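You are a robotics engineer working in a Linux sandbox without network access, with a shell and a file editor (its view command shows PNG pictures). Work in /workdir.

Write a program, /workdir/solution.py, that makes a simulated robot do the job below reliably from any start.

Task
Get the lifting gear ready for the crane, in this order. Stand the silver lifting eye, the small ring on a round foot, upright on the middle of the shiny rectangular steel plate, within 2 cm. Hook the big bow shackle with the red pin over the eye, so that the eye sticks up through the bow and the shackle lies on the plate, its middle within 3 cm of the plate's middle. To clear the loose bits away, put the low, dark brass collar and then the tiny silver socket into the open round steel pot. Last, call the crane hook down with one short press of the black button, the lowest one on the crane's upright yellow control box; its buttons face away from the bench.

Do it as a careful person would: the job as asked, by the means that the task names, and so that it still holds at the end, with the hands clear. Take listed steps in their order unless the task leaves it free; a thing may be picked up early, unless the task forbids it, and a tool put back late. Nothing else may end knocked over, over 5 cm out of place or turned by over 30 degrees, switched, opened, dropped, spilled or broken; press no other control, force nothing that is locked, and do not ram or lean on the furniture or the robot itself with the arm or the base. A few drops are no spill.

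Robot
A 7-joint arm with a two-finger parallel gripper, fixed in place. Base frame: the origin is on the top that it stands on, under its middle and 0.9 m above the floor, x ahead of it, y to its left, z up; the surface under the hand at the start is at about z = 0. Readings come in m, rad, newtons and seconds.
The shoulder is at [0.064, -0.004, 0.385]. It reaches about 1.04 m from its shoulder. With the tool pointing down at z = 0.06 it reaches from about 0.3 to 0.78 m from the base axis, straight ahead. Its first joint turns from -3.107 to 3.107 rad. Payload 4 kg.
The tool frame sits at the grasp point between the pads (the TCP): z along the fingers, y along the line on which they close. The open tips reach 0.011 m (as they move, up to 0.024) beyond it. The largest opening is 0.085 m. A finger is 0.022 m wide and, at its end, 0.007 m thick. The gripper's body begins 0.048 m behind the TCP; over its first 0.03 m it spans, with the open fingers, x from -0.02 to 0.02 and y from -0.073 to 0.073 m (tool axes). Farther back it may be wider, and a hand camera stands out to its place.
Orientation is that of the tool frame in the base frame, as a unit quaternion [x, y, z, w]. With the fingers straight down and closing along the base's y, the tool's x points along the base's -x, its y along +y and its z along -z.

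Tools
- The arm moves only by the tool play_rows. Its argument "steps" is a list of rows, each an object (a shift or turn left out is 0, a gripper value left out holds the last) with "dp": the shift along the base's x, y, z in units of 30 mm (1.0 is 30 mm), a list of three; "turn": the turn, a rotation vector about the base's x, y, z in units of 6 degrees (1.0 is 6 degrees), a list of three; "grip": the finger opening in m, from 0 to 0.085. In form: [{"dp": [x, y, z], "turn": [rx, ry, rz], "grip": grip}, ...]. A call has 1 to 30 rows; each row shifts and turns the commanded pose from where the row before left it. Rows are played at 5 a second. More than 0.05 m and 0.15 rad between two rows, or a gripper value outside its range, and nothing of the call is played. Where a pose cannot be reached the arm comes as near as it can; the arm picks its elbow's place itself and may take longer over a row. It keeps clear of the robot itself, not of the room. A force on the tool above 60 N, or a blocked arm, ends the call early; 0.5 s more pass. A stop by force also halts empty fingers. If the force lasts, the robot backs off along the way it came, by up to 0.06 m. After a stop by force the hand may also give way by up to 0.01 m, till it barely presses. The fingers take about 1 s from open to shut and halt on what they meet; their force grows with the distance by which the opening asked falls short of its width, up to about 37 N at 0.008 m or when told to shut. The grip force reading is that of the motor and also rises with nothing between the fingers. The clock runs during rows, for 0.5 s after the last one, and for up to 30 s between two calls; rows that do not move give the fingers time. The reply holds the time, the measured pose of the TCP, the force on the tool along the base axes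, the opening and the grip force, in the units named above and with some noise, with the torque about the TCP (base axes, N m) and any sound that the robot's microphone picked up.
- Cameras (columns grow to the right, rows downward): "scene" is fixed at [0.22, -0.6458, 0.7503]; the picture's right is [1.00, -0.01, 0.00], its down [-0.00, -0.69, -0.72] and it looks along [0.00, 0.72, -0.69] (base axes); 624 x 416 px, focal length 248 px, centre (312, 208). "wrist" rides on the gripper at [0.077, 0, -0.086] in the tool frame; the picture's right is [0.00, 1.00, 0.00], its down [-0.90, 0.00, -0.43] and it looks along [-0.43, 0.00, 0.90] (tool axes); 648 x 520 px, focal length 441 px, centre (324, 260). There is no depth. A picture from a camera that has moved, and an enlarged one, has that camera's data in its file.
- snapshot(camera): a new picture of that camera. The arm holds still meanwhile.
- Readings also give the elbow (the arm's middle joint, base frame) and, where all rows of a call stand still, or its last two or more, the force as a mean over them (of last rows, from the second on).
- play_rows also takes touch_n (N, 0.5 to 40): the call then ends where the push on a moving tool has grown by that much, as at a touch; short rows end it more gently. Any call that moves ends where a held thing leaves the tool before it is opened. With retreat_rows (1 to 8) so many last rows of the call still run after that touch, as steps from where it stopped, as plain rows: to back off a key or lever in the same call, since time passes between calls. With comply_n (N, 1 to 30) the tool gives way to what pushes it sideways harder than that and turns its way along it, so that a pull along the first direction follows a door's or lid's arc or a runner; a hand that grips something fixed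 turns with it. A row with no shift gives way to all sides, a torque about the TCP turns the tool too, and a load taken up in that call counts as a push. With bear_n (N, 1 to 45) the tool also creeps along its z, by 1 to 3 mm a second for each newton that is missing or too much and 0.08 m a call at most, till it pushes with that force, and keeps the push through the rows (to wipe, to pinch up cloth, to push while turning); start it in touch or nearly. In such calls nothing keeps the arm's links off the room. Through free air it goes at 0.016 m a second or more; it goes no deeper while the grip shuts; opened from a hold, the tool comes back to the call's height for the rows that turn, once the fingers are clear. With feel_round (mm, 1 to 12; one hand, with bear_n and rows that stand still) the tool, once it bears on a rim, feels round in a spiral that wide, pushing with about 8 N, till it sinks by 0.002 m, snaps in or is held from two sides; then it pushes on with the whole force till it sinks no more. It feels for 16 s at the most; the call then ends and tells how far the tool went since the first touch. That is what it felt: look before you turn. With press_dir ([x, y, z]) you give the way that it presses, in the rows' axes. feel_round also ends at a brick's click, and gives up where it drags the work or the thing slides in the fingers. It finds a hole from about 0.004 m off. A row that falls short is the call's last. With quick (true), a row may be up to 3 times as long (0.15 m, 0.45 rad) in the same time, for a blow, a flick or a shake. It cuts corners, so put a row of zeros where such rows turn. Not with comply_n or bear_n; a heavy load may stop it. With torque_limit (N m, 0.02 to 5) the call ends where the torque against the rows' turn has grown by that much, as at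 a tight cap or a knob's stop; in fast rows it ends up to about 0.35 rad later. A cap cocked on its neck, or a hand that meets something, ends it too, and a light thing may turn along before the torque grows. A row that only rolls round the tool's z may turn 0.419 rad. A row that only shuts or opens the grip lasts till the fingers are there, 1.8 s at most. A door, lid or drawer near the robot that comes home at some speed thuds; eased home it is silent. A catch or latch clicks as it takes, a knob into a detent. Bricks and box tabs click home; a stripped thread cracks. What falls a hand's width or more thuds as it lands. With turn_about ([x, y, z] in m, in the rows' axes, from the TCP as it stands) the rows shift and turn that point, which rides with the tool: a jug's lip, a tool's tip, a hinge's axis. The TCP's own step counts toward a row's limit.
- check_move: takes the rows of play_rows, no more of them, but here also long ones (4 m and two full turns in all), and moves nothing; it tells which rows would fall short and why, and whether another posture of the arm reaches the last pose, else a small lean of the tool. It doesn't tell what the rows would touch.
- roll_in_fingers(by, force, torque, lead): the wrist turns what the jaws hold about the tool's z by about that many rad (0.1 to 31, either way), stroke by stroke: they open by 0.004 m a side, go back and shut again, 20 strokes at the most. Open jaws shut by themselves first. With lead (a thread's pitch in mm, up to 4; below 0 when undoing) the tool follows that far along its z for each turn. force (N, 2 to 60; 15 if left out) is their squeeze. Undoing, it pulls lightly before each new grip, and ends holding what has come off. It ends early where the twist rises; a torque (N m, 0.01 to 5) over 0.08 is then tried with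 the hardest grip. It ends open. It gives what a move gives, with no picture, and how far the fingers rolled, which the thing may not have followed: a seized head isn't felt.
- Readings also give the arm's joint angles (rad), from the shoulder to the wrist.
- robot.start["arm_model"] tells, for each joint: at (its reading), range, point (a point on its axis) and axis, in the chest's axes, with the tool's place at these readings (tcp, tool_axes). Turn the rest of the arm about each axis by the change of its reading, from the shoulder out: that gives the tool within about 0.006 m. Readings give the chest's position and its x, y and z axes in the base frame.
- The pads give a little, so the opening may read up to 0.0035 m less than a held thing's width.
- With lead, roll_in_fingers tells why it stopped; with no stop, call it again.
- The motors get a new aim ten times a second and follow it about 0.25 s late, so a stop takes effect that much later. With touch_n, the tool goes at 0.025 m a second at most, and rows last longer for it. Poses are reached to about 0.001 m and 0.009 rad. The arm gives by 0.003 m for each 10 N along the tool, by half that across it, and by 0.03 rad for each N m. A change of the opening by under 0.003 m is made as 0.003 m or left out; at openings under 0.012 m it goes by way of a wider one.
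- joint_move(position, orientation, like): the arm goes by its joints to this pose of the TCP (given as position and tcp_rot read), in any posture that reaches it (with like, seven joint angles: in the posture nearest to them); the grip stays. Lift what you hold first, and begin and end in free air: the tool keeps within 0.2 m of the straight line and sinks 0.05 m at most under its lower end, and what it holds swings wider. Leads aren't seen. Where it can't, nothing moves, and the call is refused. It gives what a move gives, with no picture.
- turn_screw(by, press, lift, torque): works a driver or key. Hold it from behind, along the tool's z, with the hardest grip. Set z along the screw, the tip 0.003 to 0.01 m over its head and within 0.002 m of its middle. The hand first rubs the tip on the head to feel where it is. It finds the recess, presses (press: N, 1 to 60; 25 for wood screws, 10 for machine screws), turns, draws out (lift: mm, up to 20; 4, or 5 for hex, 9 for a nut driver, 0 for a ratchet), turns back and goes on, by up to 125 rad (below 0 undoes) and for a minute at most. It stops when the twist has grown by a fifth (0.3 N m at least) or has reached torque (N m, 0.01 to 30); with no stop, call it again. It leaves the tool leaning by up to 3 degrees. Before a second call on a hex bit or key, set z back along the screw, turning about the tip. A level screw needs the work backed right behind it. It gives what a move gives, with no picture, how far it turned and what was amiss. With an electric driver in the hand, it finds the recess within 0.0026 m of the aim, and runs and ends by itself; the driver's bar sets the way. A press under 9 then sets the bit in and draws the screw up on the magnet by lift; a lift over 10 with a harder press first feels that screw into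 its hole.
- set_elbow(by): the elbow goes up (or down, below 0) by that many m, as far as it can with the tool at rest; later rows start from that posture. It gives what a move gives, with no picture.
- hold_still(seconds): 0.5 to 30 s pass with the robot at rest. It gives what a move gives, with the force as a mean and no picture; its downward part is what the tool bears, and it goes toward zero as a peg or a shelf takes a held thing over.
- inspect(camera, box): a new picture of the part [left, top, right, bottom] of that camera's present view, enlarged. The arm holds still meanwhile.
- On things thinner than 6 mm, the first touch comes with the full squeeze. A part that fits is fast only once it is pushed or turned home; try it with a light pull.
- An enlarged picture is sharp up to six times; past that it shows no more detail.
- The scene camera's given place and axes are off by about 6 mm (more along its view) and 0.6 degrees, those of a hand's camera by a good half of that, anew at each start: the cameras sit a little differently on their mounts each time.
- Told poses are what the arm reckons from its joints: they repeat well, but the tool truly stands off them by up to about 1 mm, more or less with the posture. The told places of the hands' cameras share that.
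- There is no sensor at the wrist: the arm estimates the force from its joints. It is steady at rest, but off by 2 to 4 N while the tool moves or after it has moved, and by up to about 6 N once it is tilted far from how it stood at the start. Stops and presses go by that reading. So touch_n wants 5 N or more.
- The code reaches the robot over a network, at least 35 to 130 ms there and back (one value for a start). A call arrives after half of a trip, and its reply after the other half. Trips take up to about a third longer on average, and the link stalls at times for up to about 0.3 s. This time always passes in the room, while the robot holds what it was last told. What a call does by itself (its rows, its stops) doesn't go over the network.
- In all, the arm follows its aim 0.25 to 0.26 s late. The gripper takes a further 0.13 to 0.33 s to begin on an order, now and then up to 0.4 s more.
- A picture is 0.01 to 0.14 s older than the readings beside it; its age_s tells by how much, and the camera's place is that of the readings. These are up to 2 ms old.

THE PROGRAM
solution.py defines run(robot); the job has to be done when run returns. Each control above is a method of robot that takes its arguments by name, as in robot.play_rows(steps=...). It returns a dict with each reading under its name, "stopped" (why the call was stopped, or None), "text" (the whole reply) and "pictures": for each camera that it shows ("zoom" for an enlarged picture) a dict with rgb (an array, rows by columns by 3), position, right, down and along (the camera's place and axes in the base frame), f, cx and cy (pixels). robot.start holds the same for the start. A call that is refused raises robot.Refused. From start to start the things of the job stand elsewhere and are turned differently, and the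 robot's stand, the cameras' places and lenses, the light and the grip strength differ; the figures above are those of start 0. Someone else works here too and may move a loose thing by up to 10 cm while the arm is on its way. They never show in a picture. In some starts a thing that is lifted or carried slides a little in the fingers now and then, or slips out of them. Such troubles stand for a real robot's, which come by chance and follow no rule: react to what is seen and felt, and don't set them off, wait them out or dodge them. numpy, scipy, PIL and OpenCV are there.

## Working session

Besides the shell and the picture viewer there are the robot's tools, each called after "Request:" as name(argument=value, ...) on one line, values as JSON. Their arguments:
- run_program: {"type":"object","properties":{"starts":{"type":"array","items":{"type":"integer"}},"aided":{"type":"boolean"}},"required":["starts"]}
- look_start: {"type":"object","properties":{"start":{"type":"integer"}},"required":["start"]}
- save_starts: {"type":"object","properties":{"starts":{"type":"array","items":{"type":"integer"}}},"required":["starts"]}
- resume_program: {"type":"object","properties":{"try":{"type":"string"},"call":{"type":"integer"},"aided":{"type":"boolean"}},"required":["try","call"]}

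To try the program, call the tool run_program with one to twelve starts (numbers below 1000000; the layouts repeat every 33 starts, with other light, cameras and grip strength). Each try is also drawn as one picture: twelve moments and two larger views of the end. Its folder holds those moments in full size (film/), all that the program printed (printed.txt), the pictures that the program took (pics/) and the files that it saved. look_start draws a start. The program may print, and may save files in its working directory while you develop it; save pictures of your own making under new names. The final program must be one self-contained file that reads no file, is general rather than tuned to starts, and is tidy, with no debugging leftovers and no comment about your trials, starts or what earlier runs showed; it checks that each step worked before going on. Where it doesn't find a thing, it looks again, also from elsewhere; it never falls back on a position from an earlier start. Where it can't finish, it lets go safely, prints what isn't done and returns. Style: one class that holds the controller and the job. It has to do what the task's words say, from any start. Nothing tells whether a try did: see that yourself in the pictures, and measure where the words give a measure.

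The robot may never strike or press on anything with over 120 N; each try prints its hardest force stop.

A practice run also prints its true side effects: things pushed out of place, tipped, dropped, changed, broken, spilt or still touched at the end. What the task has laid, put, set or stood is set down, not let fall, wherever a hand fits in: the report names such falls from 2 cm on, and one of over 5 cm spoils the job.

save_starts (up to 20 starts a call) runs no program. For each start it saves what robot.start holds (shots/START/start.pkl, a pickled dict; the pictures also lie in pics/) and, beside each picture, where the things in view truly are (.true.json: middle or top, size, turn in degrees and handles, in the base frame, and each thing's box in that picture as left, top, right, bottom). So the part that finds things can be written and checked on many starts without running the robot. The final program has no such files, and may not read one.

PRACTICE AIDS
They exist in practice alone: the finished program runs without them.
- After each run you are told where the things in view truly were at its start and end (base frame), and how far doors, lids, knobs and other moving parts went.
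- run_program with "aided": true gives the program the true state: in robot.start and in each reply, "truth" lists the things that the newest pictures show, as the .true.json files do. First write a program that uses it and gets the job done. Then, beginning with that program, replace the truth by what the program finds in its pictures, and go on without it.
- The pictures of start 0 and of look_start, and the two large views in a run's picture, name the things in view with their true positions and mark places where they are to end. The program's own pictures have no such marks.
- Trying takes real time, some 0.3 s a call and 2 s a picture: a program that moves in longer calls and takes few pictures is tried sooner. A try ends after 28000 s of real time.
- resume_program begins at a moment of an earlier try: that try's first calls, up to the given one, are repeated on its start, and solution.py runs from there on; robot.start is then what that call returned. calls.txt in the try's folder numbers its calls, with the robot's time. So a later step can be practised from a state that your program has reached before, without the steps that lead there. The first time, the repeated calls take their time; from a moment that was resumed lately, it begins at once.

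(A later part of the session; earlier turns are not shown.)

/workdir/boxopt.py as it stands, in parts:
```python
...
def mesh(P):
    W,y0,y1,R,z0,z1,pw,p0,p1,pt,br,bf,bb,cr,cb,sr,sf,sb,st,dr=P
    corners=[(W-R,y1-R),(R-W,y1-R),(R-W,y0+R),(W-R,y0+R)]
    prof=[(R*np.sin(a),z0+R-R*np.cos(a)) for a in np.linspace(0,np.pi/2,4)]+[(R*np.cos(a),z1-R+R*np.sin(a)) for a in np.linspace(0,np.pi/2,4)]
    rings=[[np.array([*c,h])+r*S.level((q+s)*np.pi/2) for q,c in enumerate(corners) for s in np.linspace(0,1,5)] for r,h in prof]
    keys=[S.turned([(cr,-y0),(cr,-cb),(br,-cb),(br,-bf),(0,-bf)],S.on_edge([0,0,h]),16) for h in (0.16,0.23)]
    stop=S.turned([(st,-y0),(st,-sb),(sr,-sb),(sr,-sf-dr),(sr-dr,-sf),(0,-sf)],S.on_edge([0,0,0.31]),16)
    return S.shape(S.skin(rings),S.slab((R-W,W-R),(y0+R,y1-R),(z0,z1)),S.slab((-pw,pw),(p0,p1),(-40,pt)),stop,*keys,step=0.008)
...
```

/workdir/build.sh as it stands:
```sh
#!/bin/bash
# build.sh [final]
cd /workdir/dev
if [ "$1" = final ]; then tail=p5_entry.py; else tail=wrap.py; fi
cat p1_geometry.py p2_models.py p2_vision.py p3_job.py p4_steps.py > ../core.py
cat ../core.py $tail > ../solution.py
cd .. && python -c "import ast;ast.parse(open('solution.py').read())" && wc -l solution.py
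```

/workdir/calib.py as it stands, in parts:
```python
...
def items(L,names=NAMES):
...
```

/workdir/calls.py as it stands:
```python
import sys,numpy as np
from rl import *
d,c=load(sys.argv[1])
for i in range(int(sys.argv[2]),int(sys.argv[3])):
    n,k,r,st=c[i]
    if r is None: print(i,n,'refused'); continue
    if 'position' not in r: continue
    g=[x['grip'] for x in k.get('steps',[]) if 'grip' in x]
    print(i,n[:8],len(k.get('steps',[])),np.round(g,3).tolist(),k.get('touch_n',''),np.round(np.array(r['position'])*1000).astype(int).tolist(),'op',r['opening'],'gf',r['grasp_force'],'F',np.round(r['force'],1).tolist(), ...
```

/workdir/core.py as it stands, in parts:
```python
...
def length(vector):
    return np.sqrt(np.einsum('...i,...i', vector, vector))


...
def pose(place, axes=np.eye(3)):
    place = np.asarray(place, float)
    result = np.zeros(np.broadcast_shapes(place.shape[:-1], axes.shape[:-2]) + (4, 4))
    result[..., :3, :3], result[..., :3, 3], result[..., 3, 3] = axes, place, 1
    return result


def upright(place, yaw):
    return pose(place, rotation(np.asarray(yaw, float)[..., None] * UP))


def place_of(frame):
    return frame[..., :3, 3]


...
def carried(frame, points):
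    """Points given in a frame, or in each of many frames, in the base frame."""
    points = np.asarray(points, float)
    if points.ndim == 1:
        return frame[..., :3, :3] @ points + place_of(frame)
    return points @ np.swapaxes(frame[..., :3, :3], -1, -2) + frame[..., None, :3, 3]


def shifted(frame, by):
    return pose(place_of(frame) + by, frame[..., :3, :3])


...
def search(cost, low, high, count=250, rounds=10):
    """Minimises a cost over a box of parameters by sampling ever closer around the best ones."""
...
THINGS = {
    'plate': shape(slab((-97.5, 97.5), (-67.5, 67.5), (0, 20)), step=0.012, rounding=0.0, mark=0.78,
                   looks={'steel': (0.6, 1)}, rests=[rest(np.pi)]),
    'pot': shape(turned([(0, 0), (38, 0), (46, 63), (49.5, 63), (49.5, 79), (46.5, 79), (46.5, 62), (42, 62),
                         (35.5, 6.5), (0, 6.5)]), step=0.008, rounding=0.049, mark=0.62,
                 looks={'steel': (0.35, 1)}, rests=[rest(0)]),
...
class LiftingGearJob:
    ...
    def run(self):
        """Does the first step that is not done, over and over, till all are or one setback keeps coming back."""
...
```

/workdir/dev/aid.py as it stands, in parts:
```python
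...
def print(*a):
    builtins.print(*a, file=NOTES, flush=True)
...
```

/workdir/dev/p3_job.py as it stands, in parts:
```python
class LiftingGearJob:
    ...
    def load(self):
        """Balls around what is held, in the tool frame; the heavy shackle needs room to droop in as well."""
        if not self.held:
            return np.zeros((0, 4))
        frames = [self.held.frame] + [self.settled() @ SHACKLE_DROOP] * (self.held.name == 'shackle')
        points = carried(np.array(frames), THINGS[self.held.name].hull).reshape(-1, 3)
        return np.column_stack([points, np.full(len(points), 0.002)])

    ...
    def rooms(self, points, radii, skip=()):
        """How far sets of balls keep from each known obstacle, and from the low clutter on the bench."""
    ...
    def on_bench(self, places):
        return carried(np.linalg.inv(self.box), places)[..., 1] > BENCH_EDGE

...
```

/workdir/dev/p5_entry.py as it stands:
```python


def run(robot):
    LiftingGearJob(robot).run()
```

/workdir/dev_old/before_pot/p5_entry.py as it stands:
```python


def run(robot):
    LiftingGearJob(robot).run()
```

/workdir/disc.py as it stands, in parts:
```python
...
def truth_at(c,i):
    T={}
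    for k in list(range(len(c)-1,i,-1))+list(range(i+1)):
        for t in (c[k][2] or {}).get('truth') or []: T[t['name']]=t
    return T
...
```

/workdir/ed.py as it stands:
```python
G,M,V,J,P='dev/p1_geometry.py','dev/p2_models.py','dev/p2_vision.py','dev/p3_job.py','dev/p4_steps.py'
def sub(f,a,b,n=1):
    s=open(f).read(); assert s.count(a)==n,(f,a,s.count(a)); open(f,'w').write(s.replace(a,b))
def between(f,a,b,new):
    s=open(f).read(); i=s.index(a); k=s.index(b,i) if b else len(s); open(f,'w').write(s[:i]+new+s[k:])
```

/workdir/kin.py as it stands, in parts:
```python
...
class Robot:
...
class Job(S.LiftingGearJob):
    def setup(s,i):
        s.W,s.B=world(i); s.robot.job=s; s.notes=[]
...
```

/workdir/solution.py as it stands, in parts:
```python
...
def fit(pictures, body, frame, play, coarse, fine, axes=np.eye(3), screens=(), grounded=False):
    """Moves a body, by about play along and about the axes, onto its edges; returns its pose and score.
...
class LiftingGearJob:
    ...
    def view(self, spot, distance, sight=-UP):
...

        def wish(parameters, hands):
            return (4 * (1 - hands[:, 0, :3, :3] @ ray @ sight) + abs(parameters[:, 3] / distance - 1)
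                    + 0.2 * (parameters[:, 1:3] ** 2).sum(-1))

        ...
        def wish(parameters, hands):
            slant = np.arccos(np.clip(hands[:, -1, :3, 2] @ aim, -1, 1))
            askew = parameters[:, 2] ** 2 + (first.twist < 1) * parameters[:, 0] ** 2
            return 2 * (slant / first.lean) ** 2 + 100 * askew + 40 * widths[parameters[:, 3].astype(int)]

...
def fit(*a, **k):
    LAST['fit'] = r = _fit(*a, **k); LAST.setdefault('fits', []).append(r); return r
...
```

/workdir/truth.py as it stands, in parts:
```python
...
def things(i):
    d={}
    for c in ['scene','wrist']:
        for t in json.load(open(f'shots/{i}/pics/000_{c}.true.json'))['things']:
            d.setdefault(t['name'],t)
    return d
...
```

View /workdir/view/m.png

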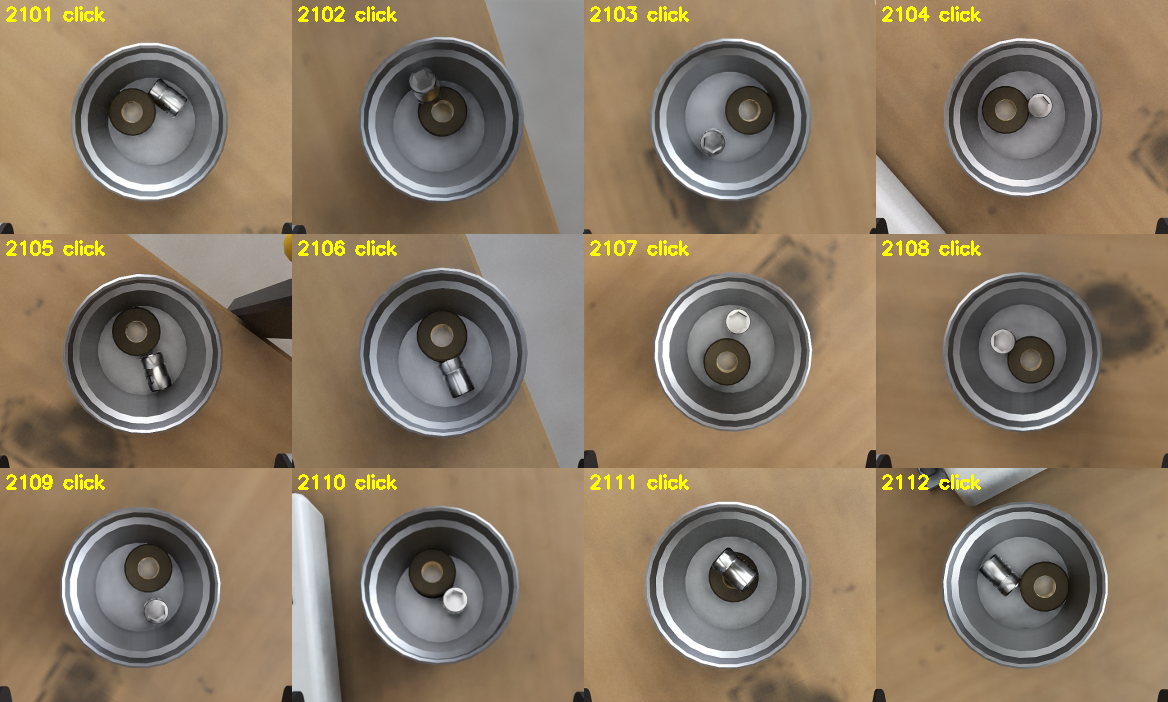

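```bash
cd /workdir && export OMP_NUM_THREADS=1 OPENBLAS_NUM_THREADS=1 && awk '$1>=118 && $1<=160' runs/028_start2107/notes.txt | cut -c1-130; python calls.py runs/028_start2107 129 135 | cut -c1-140; python - <<'E'
import glob,rl,disc,numpy as np,core as S
for d in sorted(glob.glob('runs/02[238]_*')):
    d,c=rl.load(d); T=disc.truth_at(c,len(c)-1); s,e,p=T['big bow shackle'],T['lifting eye'],T['jig plate']
    loc=S.carried(np.linalg.inv(S.upright(s['centre'],np.radians(s['yaw']))),np.array(e['centre']))
    print(d[-4:],'z%.0f t%s'%(1000*s['centre'][2],s.get('tilt')),np.round(1000*loc[:2]).astype(int),'e%.0f s%.0f'%tuple(1000*S.length((np.array(x['centre'])-p['centre'])[:2]) for x in (e,s)),end=' | ')
E
grep -n "check_plate\|confirm shackle" runs/028_start2106/notes.txt | tail -2 | cut -c1-100
```

```text
119 t172 c29   confirm pot True 0.95/0.95   err [2, 2, 0] yaw 0 tilt 0/0
119 t172 c29 look_at socket
122 t174 c29   confirm socket True 0.74/0.74   err [1, 2, 0] yaw 0 tilt 0/0
122 t174 c30   plan plan_grasp [-0.02, 0.01, 0.0, 0.77]
122 t174 c30 grasp socket
123 t176 c31   plan plan_grasp [-0.01, 0.01, 0.0, 0.49]
126 t178 c31   confirm socket True 0.67/0.67   err [1, 2, 0] yaw 0 tilt 0/0
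130 t181 c31   confirm socket True 0.67/0.68   err [1, 2, 0] yaw 0 tilt 0/0
131 t181 c31 MOVED socket [624, -28, 14] [531, -54, 14] 36.0 0
134 t189 c31 SETBACK the fingers missed the socket
134 t189 c31 recover
135 t191 c31 put_in_pot socket
135 t191 c31 look_at pot
138 t193 c32   confirm pot True 0.95/0.95   err [2, 2, 0] yaw 0 tilt 0/0
138 t193 c32 look_at socket
141 t196 c32   confirm socket False 0.00/0.01/0.01/0.01/0.01/0.01/0.01   err [93, 27, 0] yaw 0 tilt 0/0
142 t196 c34   confirm socket False 0.52/0.58/0.52/0.35/0.54/0.44  leak 0.00 err [1, 2, 0] yaw 0 tilt 0/0
143 t196 c34   confirm socket False 0.30/0.31/0.39/0.26/0.32/0.14   err [18, 213, -5] yaw 0 tilt 90/0
144 t196 c34   confirm socket False 0.18/0.23/0.21/0.20/0.14/0.14   err [120, -116, 7] yaw 0 tilt 0/0
144 t196 c34 seek ['socket']
147 t200 c36   confirm socket False 0.53/0.54/0.42/0.45/0.55/0.35  leak 0.00 err [1, 2, 0] yaw 0 tilt 0/0
148 t200 c36   confirm socket False 0.24/0.26/0.30/0.28/0.27/0.25   err [119, -117, 2] yaw 0 tilt 90/0
149 t200 c37   confirm socket False 0.25/0.25/0.28/0.27/0.27/0.13   err [119, -118, 2] yaw 0 tilt 90/0
152 t204 c38   confirm socket True 0.64  leak 0.00 err [1, 2, 0] yaw 0 tilt 0/0
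155 t207 c38   confirm socket True 0.74/0.74   err [1, 2, 0] yaw 0 tilt 0/0
155 t207 c39   plan plan_grasp [-0.47, 0.01, 0.0, 0.96]
155 t207 c39 grasp socket
156 t209 c40   plan plan_grasp [-0.47, 0.01, 0.0, 0.31]
159 t212 c40   confirm socket True 0.66/0.65   err [1, 2, 0] yaw 0 tilt 0/0
131 play_row 5 [] 10 [625, -26, 42] op 0.0445 gf 0.0 F [1.1, 0.0, 0.8]  
132 play_row 1 [0.0]  [625, -26, 42] op 0.0 gf 23.8 F [1.1, 0.0, 0.8]  
133 play_row 1 [0.044]  [625, -26, 42] op 0.0445 gf 0.0 F [1.1, 0.0, 0.8]  
134 play_row 6 []  [624, -27, 137] op 0.0445 gf 0.0 F [1.1, -0.1, -0.3]  
1986 z34 t3 [13  1] e4 s12 | 1992 z34 t3 [13  1] e2 s12 | 1995 z34 t3 [13 -1] e1 s14 | 1996 z34 t3 [13  1] e2 s15 | 1997 z34 t3 [14 -1] e1 s15 | 1998 z34 t3 [11  0] e1 s13 | 2000 z34 t3 [13  1] e2 s15 | 2001 z34 t3 [11  0] e3 s15 | 2002 z34 t3 [14  0] e2 s16 | 2003 z34 t3 [13  1] e1 s13 | 2004 z34 t3 [13 -1] e2 s15 | 2006 z34 t3 [11  0] e3 s13 | 2013 z35 t3 [13 -1] e0 s13 | 2014 z34 t3 [11  0] e1 s11 | 2015 z34 t3 [12  0] e2 s14 | 2016 z34 t3 [11  0] e1 s10 | 2017 z34 t3 [14  0] e4 s17 | 2018 z35 t3 [13 -1] e5 s10 | 2020 z35 t3 [11  0] e2 s10 | 2021 z14 t3 [314 153] e143 s299 | 2022 z34 t3 [12  0] e1 s12 | 2027 z34 t3 [14 -1] e1 s13 | 2032 z35 t3 [12  0] e3 s11 | 2045 z35 t3 [12  0] e1 s11 | 2101 z34 t3 [10 -1] e9 s19 | 2102 z34 t3 [12  1] e2 s10 | 2103 z34 t3 [13  0] e2 s12 | 2104 z34 t3 [13 -1] e1 s13 | 2105 z35 t3 [9 0] e7 s16 | 2106 z36 t5 [11  1] e4 s9 | 2107 z34 t3 [13  1] e4 s17 | 2108 z35 t3 [12  0] e2 s10 | 2109 z34 t3 [12 -1] e2 s14 | 2110 z35 t3 [10  0] e1 s9 | 2111 z34 t3 [13  0] e2 s11 | 2112 z34 t3 [13  0] e1 s12 | 58: 94 t155 c31   confirm shackle True 0.76/0.76   err [2, -3, -2] yaw 0 tilt 0/5
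107:162 t258 c44   confirm shackle True 0.73/0.74   err [3, -1, -2] yaw 0 tilt 0/5
```

```bash
cd /workdir && export OMP_NUM_THREADS=1 OPENBLAS_NUM_THREADS=1 && cat > hem2.py <<'E'
"""Kinematic mock: a bit lies against the pot (or the plate); the whole rest of the job is run."""
import sys,numpy as np, core as S, kin as K
rng=np.random.default_rng(int(sys.argv[1])); S.ROUNDS=14
class Job(K.Job):
    def drag(s,name,grips,change,riders=()):
        s.notes.append('drag '+name); super().drag(name,grips,change,riders); s.W.update({r:s.things[r] for r in riders})
    def pick(s,name,grips=None):
        if grips: s.notes.append('LOOSE')
        super().pick(name,grips)
    def give_up(s,r): s.notes.insert(0,'FAIL '+r)
    def steps(s): return super().steps()[2:5]
for rep in range(int(sys.argv[2])):
    i=int(rng.integers(33)); j=Job(K.Robot(i)); j.setup(i); n=('collar','socket')[rep%2]; b=S.THINGS[n]; by=sys.argv[3]
    j.W['eye']=j.W['plate']@S.upright([0,0,0.02],0); j.W['shackle']=j.W['eye']@S.pose(-S.EYE_IN_BOW)
    if n=='socket': j.W['collar']=S.shifted(j.W['pot'],[0.012,0,S.POT_FLOOR])
    j.things={k:v for k,v in j.W.items() if k!=n}; j.box=j.B
    for _ in range(20000):
        p=S.place_of(j.W[by])+np.append(rng.uniform(-.15,.15,2),0)
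        f=S.upright(p,rng.uniform(-np.pi,np.pi))@b.rests[-1].frame; V=S.carried(f,b.mesh.reshape(-1,3))
        d=S.length((V-S.place_of(j.W['pot']))[:,:2]).min()-0.042 if by=='pot' else j.rooms(V,0,['pot'])[0].min()
        if 0<d<0.004 and j.rooms(V,0,['pot'])[0].min()>0 and j.on_bench(p-0.03*j.B[:3,1]) and S.length(p)>0.25: break
    j.W[n]=f; j.things={}; j.box=None; j.run()
    print(i,n,'r %.2f'%S.length(p),[x for x in j.notes if not x.startswith(('c fall','s fall','DRAW'))][:9],flush=True)
E
(timeout 560 python hem2.py 1 26 pot > o1.txt 2>&1 & timeout 560 python hem2.py 2 26 plate > o2.txt 2>&1; wait; grep -vc "\[\]" o1.txt; wc -l o1.txt o2.txt; grep -v "\[\]" o1.txt o2.txt | cut -c1-190)
```

```text
22
  26 o1.txt
  26 o2.txt
  52 total
o1.txt:15 collar r 0.70 ['no plan_grasp', 'drag pot', 'drag pot']
o1.txt:16 socket r 0.82 ['no plan_grasp', 'drag pot', 'drag pot']
o1.txt:4 collar r 0.88 ['no plan_grasp', 'drag pot', 'drag pot']
o1.txt:11 socket r 0.84 ['no plan_grasp', 'drag pot', 'drag pot']
o1.txt:17 collar r 0.63 ['no plan_grasp', 'drag pot', 'drag pot']
o1.txt:29 socket r 0.63 ['no plan_grasp', 'drag pot', 'drag pot']
o1.txt:8 collar r 0.92 ['no plan_grasp', 'drag pot', 'drag pot']
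o1.txt:12 socket r 0.73 ['no plan_grasp', 'drag pot', 'drag pot']
o1.txt:25 collar r 0.81 ['no plan_grasp', 'drag pot', 'drag pot']
o1.txt:31 socket r 0.97 ['no plan_grasp', 'drag pot', 'no plan_grasp', 'LOOSE', 'drag pot']
o1.txt:31 socket r 0.87 ['no plan_grasp', 'drag pot', 'drag pot']
o1.txt:1 collar r 0.87 ['no plan_grasp', 'drag pot', 'drag pot']
o1.txt:18 socket r 0.82 ['no plan_grasp', 'drag pot', 'drag pot']
o1.txt:31 socket r 0.92 ['no plan_grasp', 'drag pot', 'drag pot']
o1.txt:18 collar r 0.86 ['no plan_grasp', 'drag pot', 'drag pot']
o1.txt:29 socket r 0.69 ['no plan_grasp', 'drag pot', 'drag pot']
o1.txt:31 collar r 0.88 ['no plan_grasp', 'drag pot', 'drag pot']
o1.txt:13 socket r 0.95 ['no plan_grasp', 'drag pot', 'drag pot']
o1.txt:9 collar r 0.77 ['no plan_grasp', 'drag pot', 'drag pot']
o1.txt:14 socket r 0.87 ['no plan_grasp', 'drag pot', 'drag pot']
o1.txt:19 collar r 0.43 ['no plan_grasp', 'drag pot', 'drag pot']
o1.txt:19 socket r 0.44 ['no plan_grasp', 'drag pot', 'drag pot']
o2.txt:12 socket r 0.31 ['no plan_grasp', 'LOOSE']
o2.txt:32 socket r 0.35 ['no plan_grasp', 'LOOSE']
```

```bash
cd /workdir && python - <<'E'
import ast,collections,re
src=open('core.py').read()+open('dev/p5_entry.py').read(); t=ast.parse(src)
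used=collections.Counter([n.id for n in ast.walk(t) if isinstance(n,ast.Name) and isinstance(n.ctx,ast.Load)]+[n.attr for n in ast.walk(t) if isinstance(n,ast.Attribute) and isinstance(n.ctx,ast.Load)])
defs=[n.name for n in ast.walk(t) if isinstance(n,(ast.FunctionDef,ast.ClassDef))]+[n.id for n in ast.walk(t) if isinstance(n,ast.Name) and isinstance(n.ctx,ast.Store)]+[n.attr for n in ast.walk(t) if isinstance(n,ast.Attribute) and isinstance(n.ctx,ast.Store)]
print('unused:',sorted({d for d in defs if not used[d]}))
for f in ast.walk(t):
    if isinstance(f,ast.FunctionDef):
        loads={n.id for n in ast.walk(f) if isinstance(n,ast.Name) and isinstance(n.ctx,ast.Load)}
        bad=[a.arg for a in f.args.args if a.arg not in loads and a.arg not in('self','_')]+[n.id for n in ast.walk(f) if isinstance(n,ast.Name) and isinstance(n.ctx,ast.Store) and n.id not in loads and n.id!='_']
        if bad: print(f.name,bad)
print([l for l in src.split('\n') if re.search(r'print\(|open\(|truth|pickle|trial|start \d',l)])
E
```

```text
unused: ['_', '__init__']
wish ['parameters']
['            trial = max((fit([close], body, start, play, 0.3 * body.step, 0.1 * body.step, axes, screens, True)', '            return trial if trial[1] > best[1] + 0.06 else best', "                print(f'Not done: {title} ({reason})')"]
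```

```bash
cd /workdir && python - <<'E'
from ed import *
sub(J,"            trial = max((fit(","            rival = max((fit(")
sub(J,"return trial if trial[1] > best[1] + 0.06 else best","return rival if rival[1] > best[1] + 0.06 else best")
sub(P,"""        def wish(parameters, hands):
            return -3 * hands""","""        def wish(_, hands):
            return -3 * hands""")
E
./build.sh final && awk 'length>120' solution.py | wc -l && tail -8 solution.py && cp -r dev dev_old/final1 && md5sum solution.py
```

```text
1635 solution.py
0
                reasons.append(str(error))
                if reasons.count(reasons[-1]) > PATIENCE:
                    break
        self.give_up(reasons[-1])


def run(robot):
    LiftingGearJob(robot).run()
30b7c6695ec9a4f53a02348a7b544119  solution.py
```

Request:
run_program(starts=[5000,5001,5002,5003,5004,5005,5006,5007,5008,5009,5010,5011])

```text
start 5000: the program ran to its end; ended at 271 s after 158 calls; force stops 0; side effects: none; picture: runs/029_start5000/film.png
truly, at the start (base frame, m): lifting eye middle [0.413, 0.316, 0.031], turned -36.0 degrees; jig plate middle [0.391, -0.07, 0.01], turned -6.0 degrees; big bow shackle middle [0.201, 0.233, 0.014], turned -90.0 degrees; brass collar middle [0.598, -0.096, 0.01], turned -132.0 degrees; oil pot middle [0.638, 0.13, 0.04], turned 105.0 degrees; socket middle [0.672, 0.034, 0.014], turned 163.0 degrees; crane hoist down button middle [0.508, -0.244, 0.16], slid to -0.0 (shut 0.0, open 0.005); crane emergency stop middle [0.508, -0.27, 0.31], slid to 0.0 (shut 0.0, open 0.012); crane hoist up button middle [0.508, -0.244, 0.23], slid to -0.0 (shut 0.0, open 0.005)
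truly, at the end (base frame, m): lifting eye middle [0.391, -0.071, 0.051], turned -6.0 degrees; jig plate middle [0.391, -0.07, 0.01], turned -6.0 degrees; big bow shackle middle [0.38, -0.07, 0.034], turned -6.0 degrees; oil pot middle [0.638, 0.13, 0.04], turned 106.0 degrees; crane hoist down button middle [0.508, -0.244, 0.16], slid to -0.0 (shut 0.0, open 0.005); crane hoist up button middle [0.508, -0.244, 0.23], slid to -0.0 (shut 0.0, open 0.005); crane emergency stop middle [0.508, -0.27, 0.31], slid to 0.0 (shut 0.0, open 0.012)
truly, parts that move: crane hoist down button slides from 0 (shut) to 5 (open) mm: -0 at the start, -0 to -0 on the way, -0 at the end; crane emergency stop slides from 0 (shut) to 12 (open) mm: 0 at the start, 0 to 0 on the way, 0 at the end; crane hoist up button slides from 0 (shut) to 5 (open) mm: -0 at the start, -0 to -0 on the way, -0 at the end; dot marker mark button slides from 0 (shut) to 5 (open) mm: -0 at the start, -0 to -0 on the way, -0 at the end; dot marker stylus slides from 0 (shut) to 58 (open) mm: 0 at the start, 0 to 0 on the way, 0 at the end; dot marker power switch turns from 0 (shut) to 90 (open) degrees: 0 at the start, 0 to 0 on the way, 0 at the end; main bench gauge drawer slides from 0 (shut) to 400 (open) mm: 0 at the start, 0 to 0 on the way, 0 at the end

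start 5001: the program ran to its end; ended at 246 s after 154 calls; force stops 0; side effects: none; picture: runs/029_start5001/film.png
truly, at the start (base frame, m): lifting eye middle [0.557, 0.007, 0.031], turned 73.0 degrees; jig plate middle [0.342, -0.29, 0.01], turned 141.0 degrees; big bow shackle middle [0.422, 0.003, 0.014], turned -90.0 degrees; brass collar middle [0.533, -0.245, 0.01], turned 47.0 degrees; oil pot middle [0.792, -0.136, 0.04], turned -130.0 degrees; socket middle [0.691, -0.225, 0.014], turned 113.0 degrees; crane hoist down button middle [0.558, -0.494, 0.16], slid to -0.0 (shut 0.0, open 0.005); crane emergency stop middle [0.558, -0.52, 0.31], slid to 0.0 (shut 0.0, open 0.012); crane hoist up button middle [0.558, -0.494, 0.23], slid to -0.0 (shut 0.0, open 0.005)
truly, at the end (base frame, m): lifting eye middle [0.344, -0.294, 0.051], turned -39.0 degrees; jig plate middle [0.342, -0.29, 0.01], turned 141.0 degrees; big bow shackle middle [0.353, -0.3, 0.034], turned 141.0 degrees; brass collar middle [0.812, -0.13, 0.016], turned -1.0 degrees; oil pot middle [0.795, -0.136, 0.04], turned -129.0 degrees; crane hoist down button middle [0.558, -0.494, 0.16], slid to -0.0 (shut 0.0, open 0.005); crane hoist up button middle [0.558, -0.494, 0.23], slid to -0.0 (shut 0.0, open 0.005); crane emergency stop middle [0.558, -0.52, 0.31], slid to 0.0 (shut 0.0, open 0.012)
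truly, parts that move: crane hoist down button slides from 0 (shut) to 5 (open) mm: -0 at the start, -0 to -0 on the way, -0 at the end; crane emergency stop slides from 0 (shut) to 12 (open) mm: 0 at the start, 0 to 0 on the way, 0 at the end; crane hoist up button slides from 0 (shut) to 5 (open) mm: -0 at the start, -0 to -0 on the way, -0 at the end; dot marker mark button slides from 0 (shut) to 5 (open) mm: -0 at the start, -0 to -0 on the way, -0 at the end; dot marker stylus slides from 0 (shut) to 58 (open) mm: 0 at the start, 0 to 0 on the way, 0 at the end; dot marker power switch turns from 0 (shut) to 90 (open) degrees: 0 at the start, 0 to 0 on the way, 0 at the end; main bench gauge drawer slides from 0 (shut) to 400 (open) mm: 0 at the start, 0 to 0 on the way, 0 at the end

start 5002: the program ran to its end; ended at 275 s after 173 calls; force stops 0; side effects: none; picture: runs/029_start5002/film.png
truly, at the start (base frame, m): lifting eye middle [0.33, 0.299, 0.031], turned 80.0 degrees; jig plate middle [0.297, 0.008, 0.01], turned 108.0 degrees; big bow shackle middle [0.179, 0.261, 0.014], turned -45.0 degrees; brass collar middle [0.431, 0.53, 0.01], turned -65.0 degrees; oil pot middle [0.471, 0.151, 0.04], turned -125.0 degrees; crane emergency stop middle [0.762, 0.098, 0.31], slid to 0.0 (shut 0.0, open 0.012); crane hoist up button middle [0.743, 0.116, 0.23], slid to -0.0 (shut 0.0, open 0.005)
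truly, at the end (base frame, m): lifting eye middle [0.296, 0.009, 0.051], turned 109.0 degrees; jig plate middle [0.297, 0.008, 0.01], turned 108.0 degrees; big bow shackle middle [0.301, -0.004, 0.034], turned 109.0 degrees; oil pot middle [0.472, 0.152, 0.04], turned -124.0 degrees; crane hoist down button middle [0.743, 0.116, 0.16], slid to -0.0 (shut 0.0, open 0.005); crane hoist up button middle [0.743, 0.116, 0.23], slid to -0.0 (shut 0.0, open 0.005); crane emergency stop middle [0.762, 0.098, 0.31], slid to 0.0 (shut 0.0, open 0.012)
truly, parts that move: crane emergency stop slides from 0 (shut) to 12 (open) mm: 0 at the start, 0 to 0 on the way, 0 at the end; crane hoist up button slides from 0 (shut) to 5 (open) mm: -0 at the start, -0 to -0 on the way, -0 at the end; crane hoist down button slides from 0 (shut) to 5 (open) mm: -0 at the start, -0 to -0 on the way, -0 at the end; dot marker mark button slides from 0 (shut) to 5 (open) mm: -0 at the start, -0 to -0 on the way, -0 at the end; main bench gauge drawer slides from 0 (shut) to 400 (open) mm: 0 at the start, 0 to 0 on the way, 0 at the end; main bench drill drawer slides from 0 (shut) to 400 (open) mm: 0 at the start, 0 to 0 on the way, 0 at the end; dot marker power switch turns from 0 (shut) to 90 (open) degrees: 0 at the start, 0 to 0 on the way, 0 at the end

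start 5003: the program ran to its end; ended at 338 s after 182 calls; force stops 0; side effects: none; picture: runs/029_start5003/film.png
truly, at the start (base frame, m): lifting eye middle [0.4, 0.32, 0.031], turned -49.0 degrees; jig plate middle [0.385, 0.12, 0.01], turned -7.0 degrees; big bow shackle middle [0.098, 0.272, 0.014], turned -90.0 degrees; brass collar middle [0.789, 0.173, 0.01], turned 93.0 degrees; oil pot middle [0.636, -0.035, 0.04], turned 99.0 degrees; socket middle [0.552, 0.104, 0.014], turned 140.0 degrees; crane hoist down button middle [0.508, -0.244, 0.16], slid to -0.0 (shut 0.0, open 0.005); crane hoist up button middle [0.508, -0.244, 0.23], slid to -0.0 (shut 0.0, open 0.005)
truly, at the end (base frame, m): lifting eye middle [0.385, 0.117, 0.051], turned 176.0 degrees; jig plate middle [0.385, 0.12, 0.01], turned -7.0 degrees; big bow shackle middle [0.4, 0.116, 0.034], turned 176.0 degrees; oil pot middle [0.637, -0.036, 0.04], turned 98.0 degrees; crane hoist down button middle [0.508, -0.244, 0.16], slid to -0.0 (shut 0.0, open 0.005); crane hoist up button middle [0.508, -0.244, 0.23], slid to -0.0 (shut 0.0, open 0.005); crane emergency stop middle [0.508, -0.27, 0.31], slid to 0.0 (shut 0.0, open 0.012)
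truly, parts that move: crane hoist down button slides from 0 (shut) to 5 (open) mm: -0 at the start, -0 to -0 on the way, -0 at the end; crane hoist up button slides from 0 (shut) to 5 (open) mm: -0 at the start, -0 to -0 on the way, -0 at the end; crane emergency stop slides from 0 (shut) to 12 (open) mm: 0 at the start, 0 to 0 on the way, 0 at the end; dot marker power switch turns from 0 (shut) to 90 (open) degrees: 0 at the start, 0 to 0 on the way, 0 at the end; dot marker stylus slides from 0 (shut) to 58 (open) mm: 0 at the start, 0 to 0 on the way, 0 at the end; dot marker mark button slides from 0 (shut) to 5 (open) mm: -0 at the start, -0 to -0 on the way, -0 at the end

start 5004: the program ran to its end; ended at 244 s after 163 calls; force stops 0; side effects: none; picture: runs/029_start5004/film.png
truly, at the start (base frame, m): lifting eye middle [0.554, -0.003, 0.031], turned 163.0 degrees; jig plate middle [0.427, -0.263, 0.01], turned 103.0 degrees; big bow shackle middle [0.422, 0.192, 0.014], turned -90.0 degrees; brass collar middle [0.553, -0.091, 0.01], turned 8.0 degrees; oil pot middle [0.598, -0.28, 0.04], turned -170.0 degrees
truly, at the end (base frame, m): lifting eye middle [0.426, -0.262, 0.051], turned 103.0 degrees; jig plate middle [0.427, -0.263, 0.01], turned 103.0 degrees; big bow shackle middle [0.422, -0.25, 0.034], turned -76.0 degrees; oil pot middle [0.597, -0.281, 0.04], turned -171.0 degrees; crane hoist up button middle [0.558, -0.444, 0.23], slid to -0.0 (shut 0.0, open 0.005); crane emergency stop middle [0.558, -0.47, 0.31], slid to 0.0 (shut 0.0, open 0.012)
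truly, parts that move: dot marker mark button slides from 0 (shut) to 5 (open) mm: -0 at the start, -0 to -0 on the way, -0 at the end; crane emergency stop slides from 0 (shut) to 12 (open) mm: 0 at the start, 0 to 0 on the way, 0 at the end; dot marker power switch turns from 0 (shut) to 90 (open) degrees: 0 at the start, 0 to 0 on the way, 0 at the end; crane hoist down button slides from 0 (shut) to 5 (open) mm: -0 at the start, -0 to -0 on the way, -0 at the end; crane hoist up button slides from 0 (shut) to 5 (open) mm: -0 at the start, -0 to -0 on the way, -0 at the end

start 5005: the program ran to its end; ended at 225 s after 153 calls; force stops 0; side effects: none; picture: runs/029_start5005/film.png
truly, at the start (base frame, m): lifting eye middle [0.523, -0.056, 0.031], turned 156.0 degrees; jig plate middle [0.37, -0.2, 0.01], turned 160.0 degrees; big bow shackle middle [0.317, -0.001, 0.014], turned -90.0 degrees; brass collar middle [0.753, -0.079, 0.01], turned -76.0 degrees; oil pot middle [0.818, -0.242, 0.04], turned 175.0 degrees; socket middle [0.804, -0.143, 0.014], turned 96.0 degrees; crane hoist down button middle [0.558, -0.494, 0.16], slid to -0.0 (shut 0.0, open 0.005); paste tin middle [0.57, 0.28, 0.035], turned -3.0 degrees; micrometer middle [0.498, 0.158, 0.008], turned -3.0 degrees; dot marker stylus middle [0.83, 0.07, 0.174], slid to 0.0 (shut 0.0, open 0.058); wire brush middle [0.25, 0.3, 0.02], turned 0.0 degrees; dot marker mark button middle [0.745, 0.005, 0.059], slid to -0.0 (shut 0.0, open 0.005)
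truly, at the end (base frame, m): lifting eye middle [0.37, -0.202, 0.051], turned -19.0 degrees; jig plate middle [0.37, -0.2, 0.01], turned 160.0 degrees; big bow shackle middle [0.358, -0.198, 0.035], turned -19.0 degrees; oil pot middle [0.818, -0.242, 0.04], turned 175.0 degrees; crane hoist down button middle [0.558, -0.494, 0.16], slid to -0.0 (shut 0.0, open 0.005); crane emergency stop middle [0.558, -0.52, 0.31], slid to 0.0 (shut 0.0, open 0.012)
truly, parts that move: crane hoist down button slides from 0 (shut) to 5 (open) mm: -0 at the start, -0 to -0 on the way, -0 at the end; dot marker stylus slides from 0 (shut) to 58 (open) mm: 0 at the start, 0 to 0 on the way, 0 at the end; dot marker mark button slides from 0 (shut) to 5 (open) mm: -0 at the start, -0 to -0 on the way, -0 at the end; crane emergency stop slides from 0 (shut) to 12 (open) mm: 0 at the start, 0 to 0 on the way, 0 at the end; crane hoist up button slides from 0 (shut) to 5 (open) mm: -0 at the start, -0 to -0 on the way, -0 at the end; dot marker power switch turns from 0 (shut) to 90 (open) degrees: 0 at the start, 0 to 0 on the way, 0 at the end; main bench gauge drawer slides from 0 (shut) to 400 (open) mm: 0 at the start, 0 to 0 on the way, 0 at the end

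start 5006: the program ran to its end; ended at 357 s after 251 calls; force stops 0; side effects: none; picture: runs/029_start5006/film.png
truly, at the start (base frame, m): lifting eye middle [0.542, -0.129, 0.031], turned 13.0 degrees; jig plate middle [0.379, -0.281, 0.01], turned -49.0 degrees; big bow shackle middle [0.342, 0.008, 0.014], turned -90.0 degrees; brass collar middle [0.708, -0.342, 0.01], turned -67.0 degrees; oil pot middle [0.842, -0.329, 0.04], turned -80.0 degrees; crane hoist down button middle [0.558, -0.494, 0.16], slid to -0.0 (shut 0.0, open 0.005)
truly, at the end (base frame, m): lifting eye middle [0.381, -0.282, 0.051], turned -49.0 degrees; jig plate middle [0.379, -0.281, 0.01], turned -49.0 degrees; big bow shackle middle [0.373, -0.273, 0.034], turned -50.0 degrees; oil pot middle [0.851, -0.329, 0.04], turned -79.0 degrees; crane hoist up button middle [0.558, -0.494, 0.23], slid to -0.0 (shut 0.0, open 0.005); crane emergency stop middle [0.558, -0.52, 0.31], slid to 0.0 (shut 0.0, open 0.012)
truly, parts that move: crane hoist down button slides from 0 (shut) to 5 (open) mm: -0 at the start, -0 to -0 on the way, -0 at the end; dot marker mark button slides from 0 (shut) to 5 (open) mm: -0 at the start, -0 to -0 on the way, -0 at the end; dot marker stylus slides from 0 (shut) to 58 (open) mm: 0 at the start, 0 to 0 on the way, 0 at the end; crane emergency stop slides from 0 (shut) to 12 (open) mm: 0 at the start, 0 to 0 on the way, 0 at the end; dot marker power switch turns from 0 (shut) to 90 (open) degrees: 0 at the start, 0 to 0 on the way, 0 at the end; demagnetiser power switch turns from 0 (shut) to 90 (open) degrees: 90 at the start, 90 to 90 on the way, 90 at the end; crane hoist up button slides from 0 (shut) to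 5 (open) mm: -0 at the start, -0 to -0 on the way, -0 at the end

start 5007: the program ran to its end; ended at 264 s after 167 calls; force stops 0; side effects: none; picture: runs/029_start5007/film.png
truly, at the start (base frame, m): lifting eye middle [0.455, 0.007, 0.031], turned 39.0 degrees; jig plate middle [0.369, -0.264, 0.01], turned 117.0 degrees; big bow shackle middle [0.32, 0.0, 0.014], turned -90.0 degrees; brass collar middle [0.645, 0.087, 0.01], turned -38.0 degrees; oil pot middle [0.687, -0.266, 0.04], turned -139.0 degrees; socket middle [0.816, -0.291, 0.014], turned -72.0 degrees; crane hoist down button middle [0.558, -0.494, 0.16], slid to -0.0 (shut 0.0, open 0.005); crane hoist up button middle [0.558, -0.494, 0.23], slid to -0.0 (shut 0.0, open 0.005); crane emergency stop middle [0.558, -0.52, 0.31], slid to 0.0 (shut 0.0, open 0.012)
truly, at the end (base frame, m): lifting eye middle [0.369, -0.261, 0.051], turned -63.0 degrees; jig plate middle [0.369, -0.264, 0.01], turned 117.0 degrees; big bow shackle middle [0.363, -0.251, 0.034], turned -63.0 degrees; oil pot middle [0.688, -0.265, 0.04], turned -139.0 degrees; crane hoist down button middle [0.558, -0.494, 0.16], slid to -0.0 (shut 0.0, open 0.005); crane hoist up button middle [0.558, -0.494, 0.23], slid to -0.0 (shut 0.0, open 0.005); crane emergency stop middle [0.558, -0.52, 0.31], slid to 0.0 (shut 0.0, open 0.012)
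truly, parts that move: crane hoist down button slides from 0 (shut) to 5 (open) mm: -0 at the start, -0 to -0 on the way, -0 at the end; crane hoist up button slides from 0 (shut) to 5 (open) mm: -0 at the start, -0 to -0 on the way, -0 at the end; crane emergency stop slides from 0 (shut) to 12 (open) mm: 0 at the start, 0 to 0 on the way, 0 at the end; dot marker mark button slides from 0 (shut) to 5 (open) mm: -0 at the start, -0 to -0 on the way, -0 at the end; dot marker stylus slides from 0 (shut) to 58 (open) mm: 0 at the start, 0 to 0 on the way, 0 at the end; dot marker power switch turns from 0 (shut) to 90 (open) degrees: 0 at the start, 0 to 0 on the way, 0 at the end; main bench gauge drawer slides from 0 (shut) to 400 (open) mm: 0 at the start, 0 to 0 on the way, 0 at the end

start 5008: the program ran to its end; ended at 294 s after 200 calls; force stops 0; side effects: none; picture: runs/029_start5008/film.png
truly, at the start (base frame, m): lifting eye middle [0.44, 0.081, 0.031], turned 40.0 degrees; jig plate middle [0.423, -0.324, 0.01], turned 157.0 degrees; big bow shackle middle [0.497, -0.067, 0.014], turned -90.0 degrees; brass collar middle [0.612, 0.15, 0.01], turned 25.0 degrees; oil pot middle [0.759, -0.143, 0.04], turned 145.0 degrees; socket middle [0.392, -0.049, 0.014], turned -18.0 degrees; crane hoist down button middle [0.558, -0.494, 0.16], slid to -0.0 (shut 0.0, open 0.005); crane emergency stop middle [0.558, -0.52, 0.31], slid to 0.0 (shut 0.0, open 0.012); crane hoist up button middle [0.558, -0.494, 0.23], slid to -0.0 (shut 0.0, open 0.005)
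truly, at the end (base frame, m): lifting eye middle [0.423, -0.325, 0.051], turned -23.0 degrees; jig plate middle [0.423, -0.324, 0.01], turned 157.0 degrees; big bow shackle middle [0.412, -0.321, 0.034], turned -23.0 degrees; oil pot middle [0.759, -0.143, 0.04], turned 145.0 degrees; crane hoist down button middle [0.558, -0.494, 0.16], slid to -0.0 (shut 0.0, open 0.005); crane hoist up button middle [0.558, -0.494, 0.23], slid to -0.0 (shut 0.0, open 0.005); crane emergency stop middle [0.558, -0.52, 0.31], slid to 0.0 (shut 0.0, open 0.012)
truly, parts that move: crane hoist down button slides from 0 (shut) to 5 (open) mm: -0 at the start, -0 to -0 on the way, -0 at the end; crane emergency stop slides from 0 (shut) to 12 (open) mm: 0 at the start, 0 to 0 on the way, 0 at the end; crane hoist up button slides from 0 (shut) to 5 (open) mm: -0 at the start, -0 to -0 on the way, -0 at the end; dot marker mark button slides from 0 (shut) to 5 (open) mm: -0 at the start, -0 to -0 on the way, -0 at the end; dot marker stylus slides from 0 (shut) to 58 (open) mm: 0 at the start, 0 to 0 on the way, 0 at the end; dot marker power switch turns from 0 (shut) to 90 (open) degrees: 0 at the start, 0 to 0 on the way, 0 at the end; main bench gauge drawer slides from 0 (shut) to 400 (open) mm: 0 at the start, 0 to 0 on the way, 0 at the end

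start 5009: the program ran to its end; ended at 525 s after 397 calls; force stops 0; side effects: none; picture: runs/029_start5009/film.png
truly, at the start (base frame, m): lifting eye middle [0.33, -0.336, 0.031], turned -73.0 degrees; jig plate middle [0.015, -0.418, 0.01], turned 132.0 degrees; big bow shackle middle [0.1, -0.244, 0.014], turned -135.0 degrees; brass collar middle [0.253, -0.563, 0.01], turned -135.0 degrees; oil pot middle [0.274, -0.677, 0.04], turned 73.0 degrees
truly, at the end (base frame, m): lifting eye middle [0.015, -0.417, 0.051], turned -48.0 degrees; jig plate middle [0.015, -0.418, 0.01], turned 132.0 degrees; big bow shackle middle [0.005, -0.407, 0.034], turned -48.0 degrees; oil pot middle [0.273, -0.678, 0.04], turned 72.0 degrees
truly, parts that move: crane emergency stop slides from 0 (shut) to 12 (open) mm: 0 at the start, 0 to 0 on the way, 0 at the end; dot marker mark button slides from 0 (shut) to 5 (open) mm: -0 at the start, -0 to -0 on the way, -0 at the end; dot marker stylus slides from 0 (shut) to 58 (open) mm: 0 at the start, 0 to 0 on the way, 0 at the end; dot marker power switch turns from 0 (shut) to 90 (open) degrees: 0 at the start, 0 to 0 on the way, 0 at the end; degreaser spray trigger turns from 0 (shut) to 20 (open) degrees: -0 at the start, -0 to -0 on the way, -0 at the end; main bench gauge drawer slides from 0 (shut) to 400 (open) mm: 0 at the start, 0 to 0 on the way, 0 at the end
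Not done: put the socket into the pot (the socket does not keep still)
Not done: call the hook down (the socket does not keep still)

start 5010: the program ran to its end; ended at 269 s after 178 calls; force stops 0; side effects: none; picture: runs/029_start5010/film.png
truly, at the start (base frame, m): lifting eye middle [0.559, 0.15, 0.031], turned 90.0 degrees; jig plate middle [0.308, -0.118, 0.01], turned 170.0 degrees; big bow shackle middle [0.408, 0.125, 0.014], turned -90.0 degrees; brass collar middle [0.599, 0.014, 0.01], turned -26.0 degrees; oil pot middle [0.884, -0.146, 0.04], turned 80.0 degrees; socket middle [0.742, -0.186, 0.014], turned 150.0 degrees; crane hoist down button middle [0.458, -0.294, 0.16], slid to -0.0 (shut 0.0, open 0.005); crane emergency stop middle [0.458, -0.32, 0.31], slid to 0.0 (shut 0.0, open 0.012); crane hoist up button middle [0.458, -0.294, 0.23], slid to -0.0 (shut 0.0, open 0.005)
truly, at the end (base frame, m): lifting eye middle [0.311, -0.118, 0.051], turned -6.0 degrees; jig plate middle [0.308, -0.118, 0.01], turned 170.0 degrees; big bow shackle middle [0.323, -0.119, 0.034], turned 175.0 degrees; oil pot middle [0.884, -0.146, 0.04], turned 80.0 degrees; crane hoist down button middle [0.458, -0.294, 0.16], slid to -0.0 (shut 0.0, open 0.005); crane hoist up button middle [0.458, -0.294, 0.23], slid to -0.0 (shut 0.0, open 0.005); crane emergency stop middle [0.458, -0.32, 0.31], slid to 0.0 (shut 0.0, open 0.012)
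truly, parts that move: crane hoist down button slides from 0 (shut) to 5 (open) mm: -0 at the start, -0 to -0 on the way, -0 at the end; crane emergency stop slides from 0 (shut) to 12 (open) mm: 0 at the start, 0 to 0 on the way, 0 at the end; crane hoist up button slides from 0 (shut) to 5 (open) mm: -0 at the start, -0 to -0 on the way, -0 at the end; dot marker mark button slides from 0 (shut) to 5 (open) mm: -0 at the start, -0 to -0 on the way, -0 at the end; dot marker stylus slides from 0 (shut) to 58 (open) mm: 0 at the start, 0 to 0 on the way, 0 at the end; dot marker power switch turns from 0 (shut) to 90 (open) degrees: 0 at the start, 0 to 0 on the way, 0 at the end; main bench gauge drawer slides from 0 (shut) to 400 (open) mm: 0 at the start, 0 to 0 on the way, 0 at the end

start 5011: the program ran to its end; ended at 258 s after 184 calls; force stops 0; side effects: none; picture: runs/029_start5011/film.png
truly, at the start (base frame, m): lifting eye middle [0.448, -0.063, 0.031], turned -92.0 degrees; jig plate middle [0.278, -0.22, 0.01], turned -154.0 degrees; big bow shackle middle [0.312, 0.062, 0.014], turned -90.0 degrees; brass collar middle [0.778, -0.11, 0.01], turned 87.0 degrees; oil pot middle [0.632, -0.174, 0.04], turned 90.0 degrees; socket middle [0.624, -0.028, 0.014], turned 41.0 degrees; crane hoist down button middle [0.608, -0.444, 0.16], slid to -0.0 (shut 0.0, open 0.005); micrometer middle [0.481, 0.144, 0.008], turned -3.0 degrees; dot marker stylus middle [0.88, 0.12, 0.174], slid to 0.0 (shut 0.0, open 0.058); dot marker mark button middle [0.795, 0.055, 0.059], slid to -0.0 (shut 0.0, open 0.005); paste tin middle [0.62, 0.33, 0.035], turned -3.0 degrees
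truly, at the end (base frame, m): lifting eye middle [0.279, -0.221, 0.051], turned -155.0 degrees; jig plate middle [0.278, -0.22, 0.01], turned -154.0 degrees; big bow shackle middle [0.267, -0.226, 0.034], turned 26.0 degrees; oil pot middle [0.633, -0.177, 0.04], turned 90.0 degrees; crane hoist down button middle [0.608, -0.444, 0.16], slid to -0.0 (shut 0.0, open 0.005); crane hoist up button middle [0.608, -0.444, 0.23], slid to -0.0 (shut 0.0, open 0.005); crane emergency stop middle [0.608, -0.47, 0.31], slid to 0.0 (shut 0.0, open 0.012)
truly, parts that move: crane hoist down button slides from 0 (shut) to 5 (open) mm: -0 at the start, -0 to -0 on the way, -0 at the end; dot marker stylus slides from 0 (shut) to 58 (open) mm: 0 at the start, 0 to 0 on the way, 0 at the end; dot marker mark button slides from 0 (shut) to 5 (open) mm: -0 at the start, -0 to -0 on the way, -0 at the end; crane emergency stop slides from 0 (shut) to 12 (open) mm: 0 at the start, 0 to 0 on the way, 0 at the end; crane hoist up button slides from 0 (shut) to 5 (open) mm: -0 at the start, -0 to -0 on the way, -0 at the end; dot marker power switch turns from 0 (shut) to 90 (open) degrees: 0 at the start, 0 to 0 on the way, 0 at the end; main bench gauge drawer slides from 0 (shut) to 400 (open) mm: 0 at the start, 0 to 0 on the way, 0 at the end; main bench drill drawer slides from 0 (shut) to 400 (open) mm: 0 at the start, 0 to 0 on the way, 0 at the end
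```

```bash
cd /workdir; ls runs/029_start5009; cat runs/029_start5009/printed.txt; ls runs/029_start5009/pics | head -5; ls runs/029_start5009/pics | wc -l; wc -l dev/*.py
```

```text
calls.txt
film
film.png
pics
printed.txt
solution.py
Not done: put the socket into the pot (the socket does not keep still)
Not done: call the hook down (the socket does not keep still)
000_scene.json
000_scene.png
000_wrist.json
000_wrist.png
002_wrist.json
410
   110 dev/aid.py
   245 dev/p1_geometry.py
   191 dev/p2_models.py
   267 dev/p2_vision.py
   446 dev/p3_job.py
   482 dev/p4_steps.py
     4 dev/p5_entry.py
    32 dev/probe.py
    30 dev/test_pot.py
    91 dev/wrap.py
  1898 total
```

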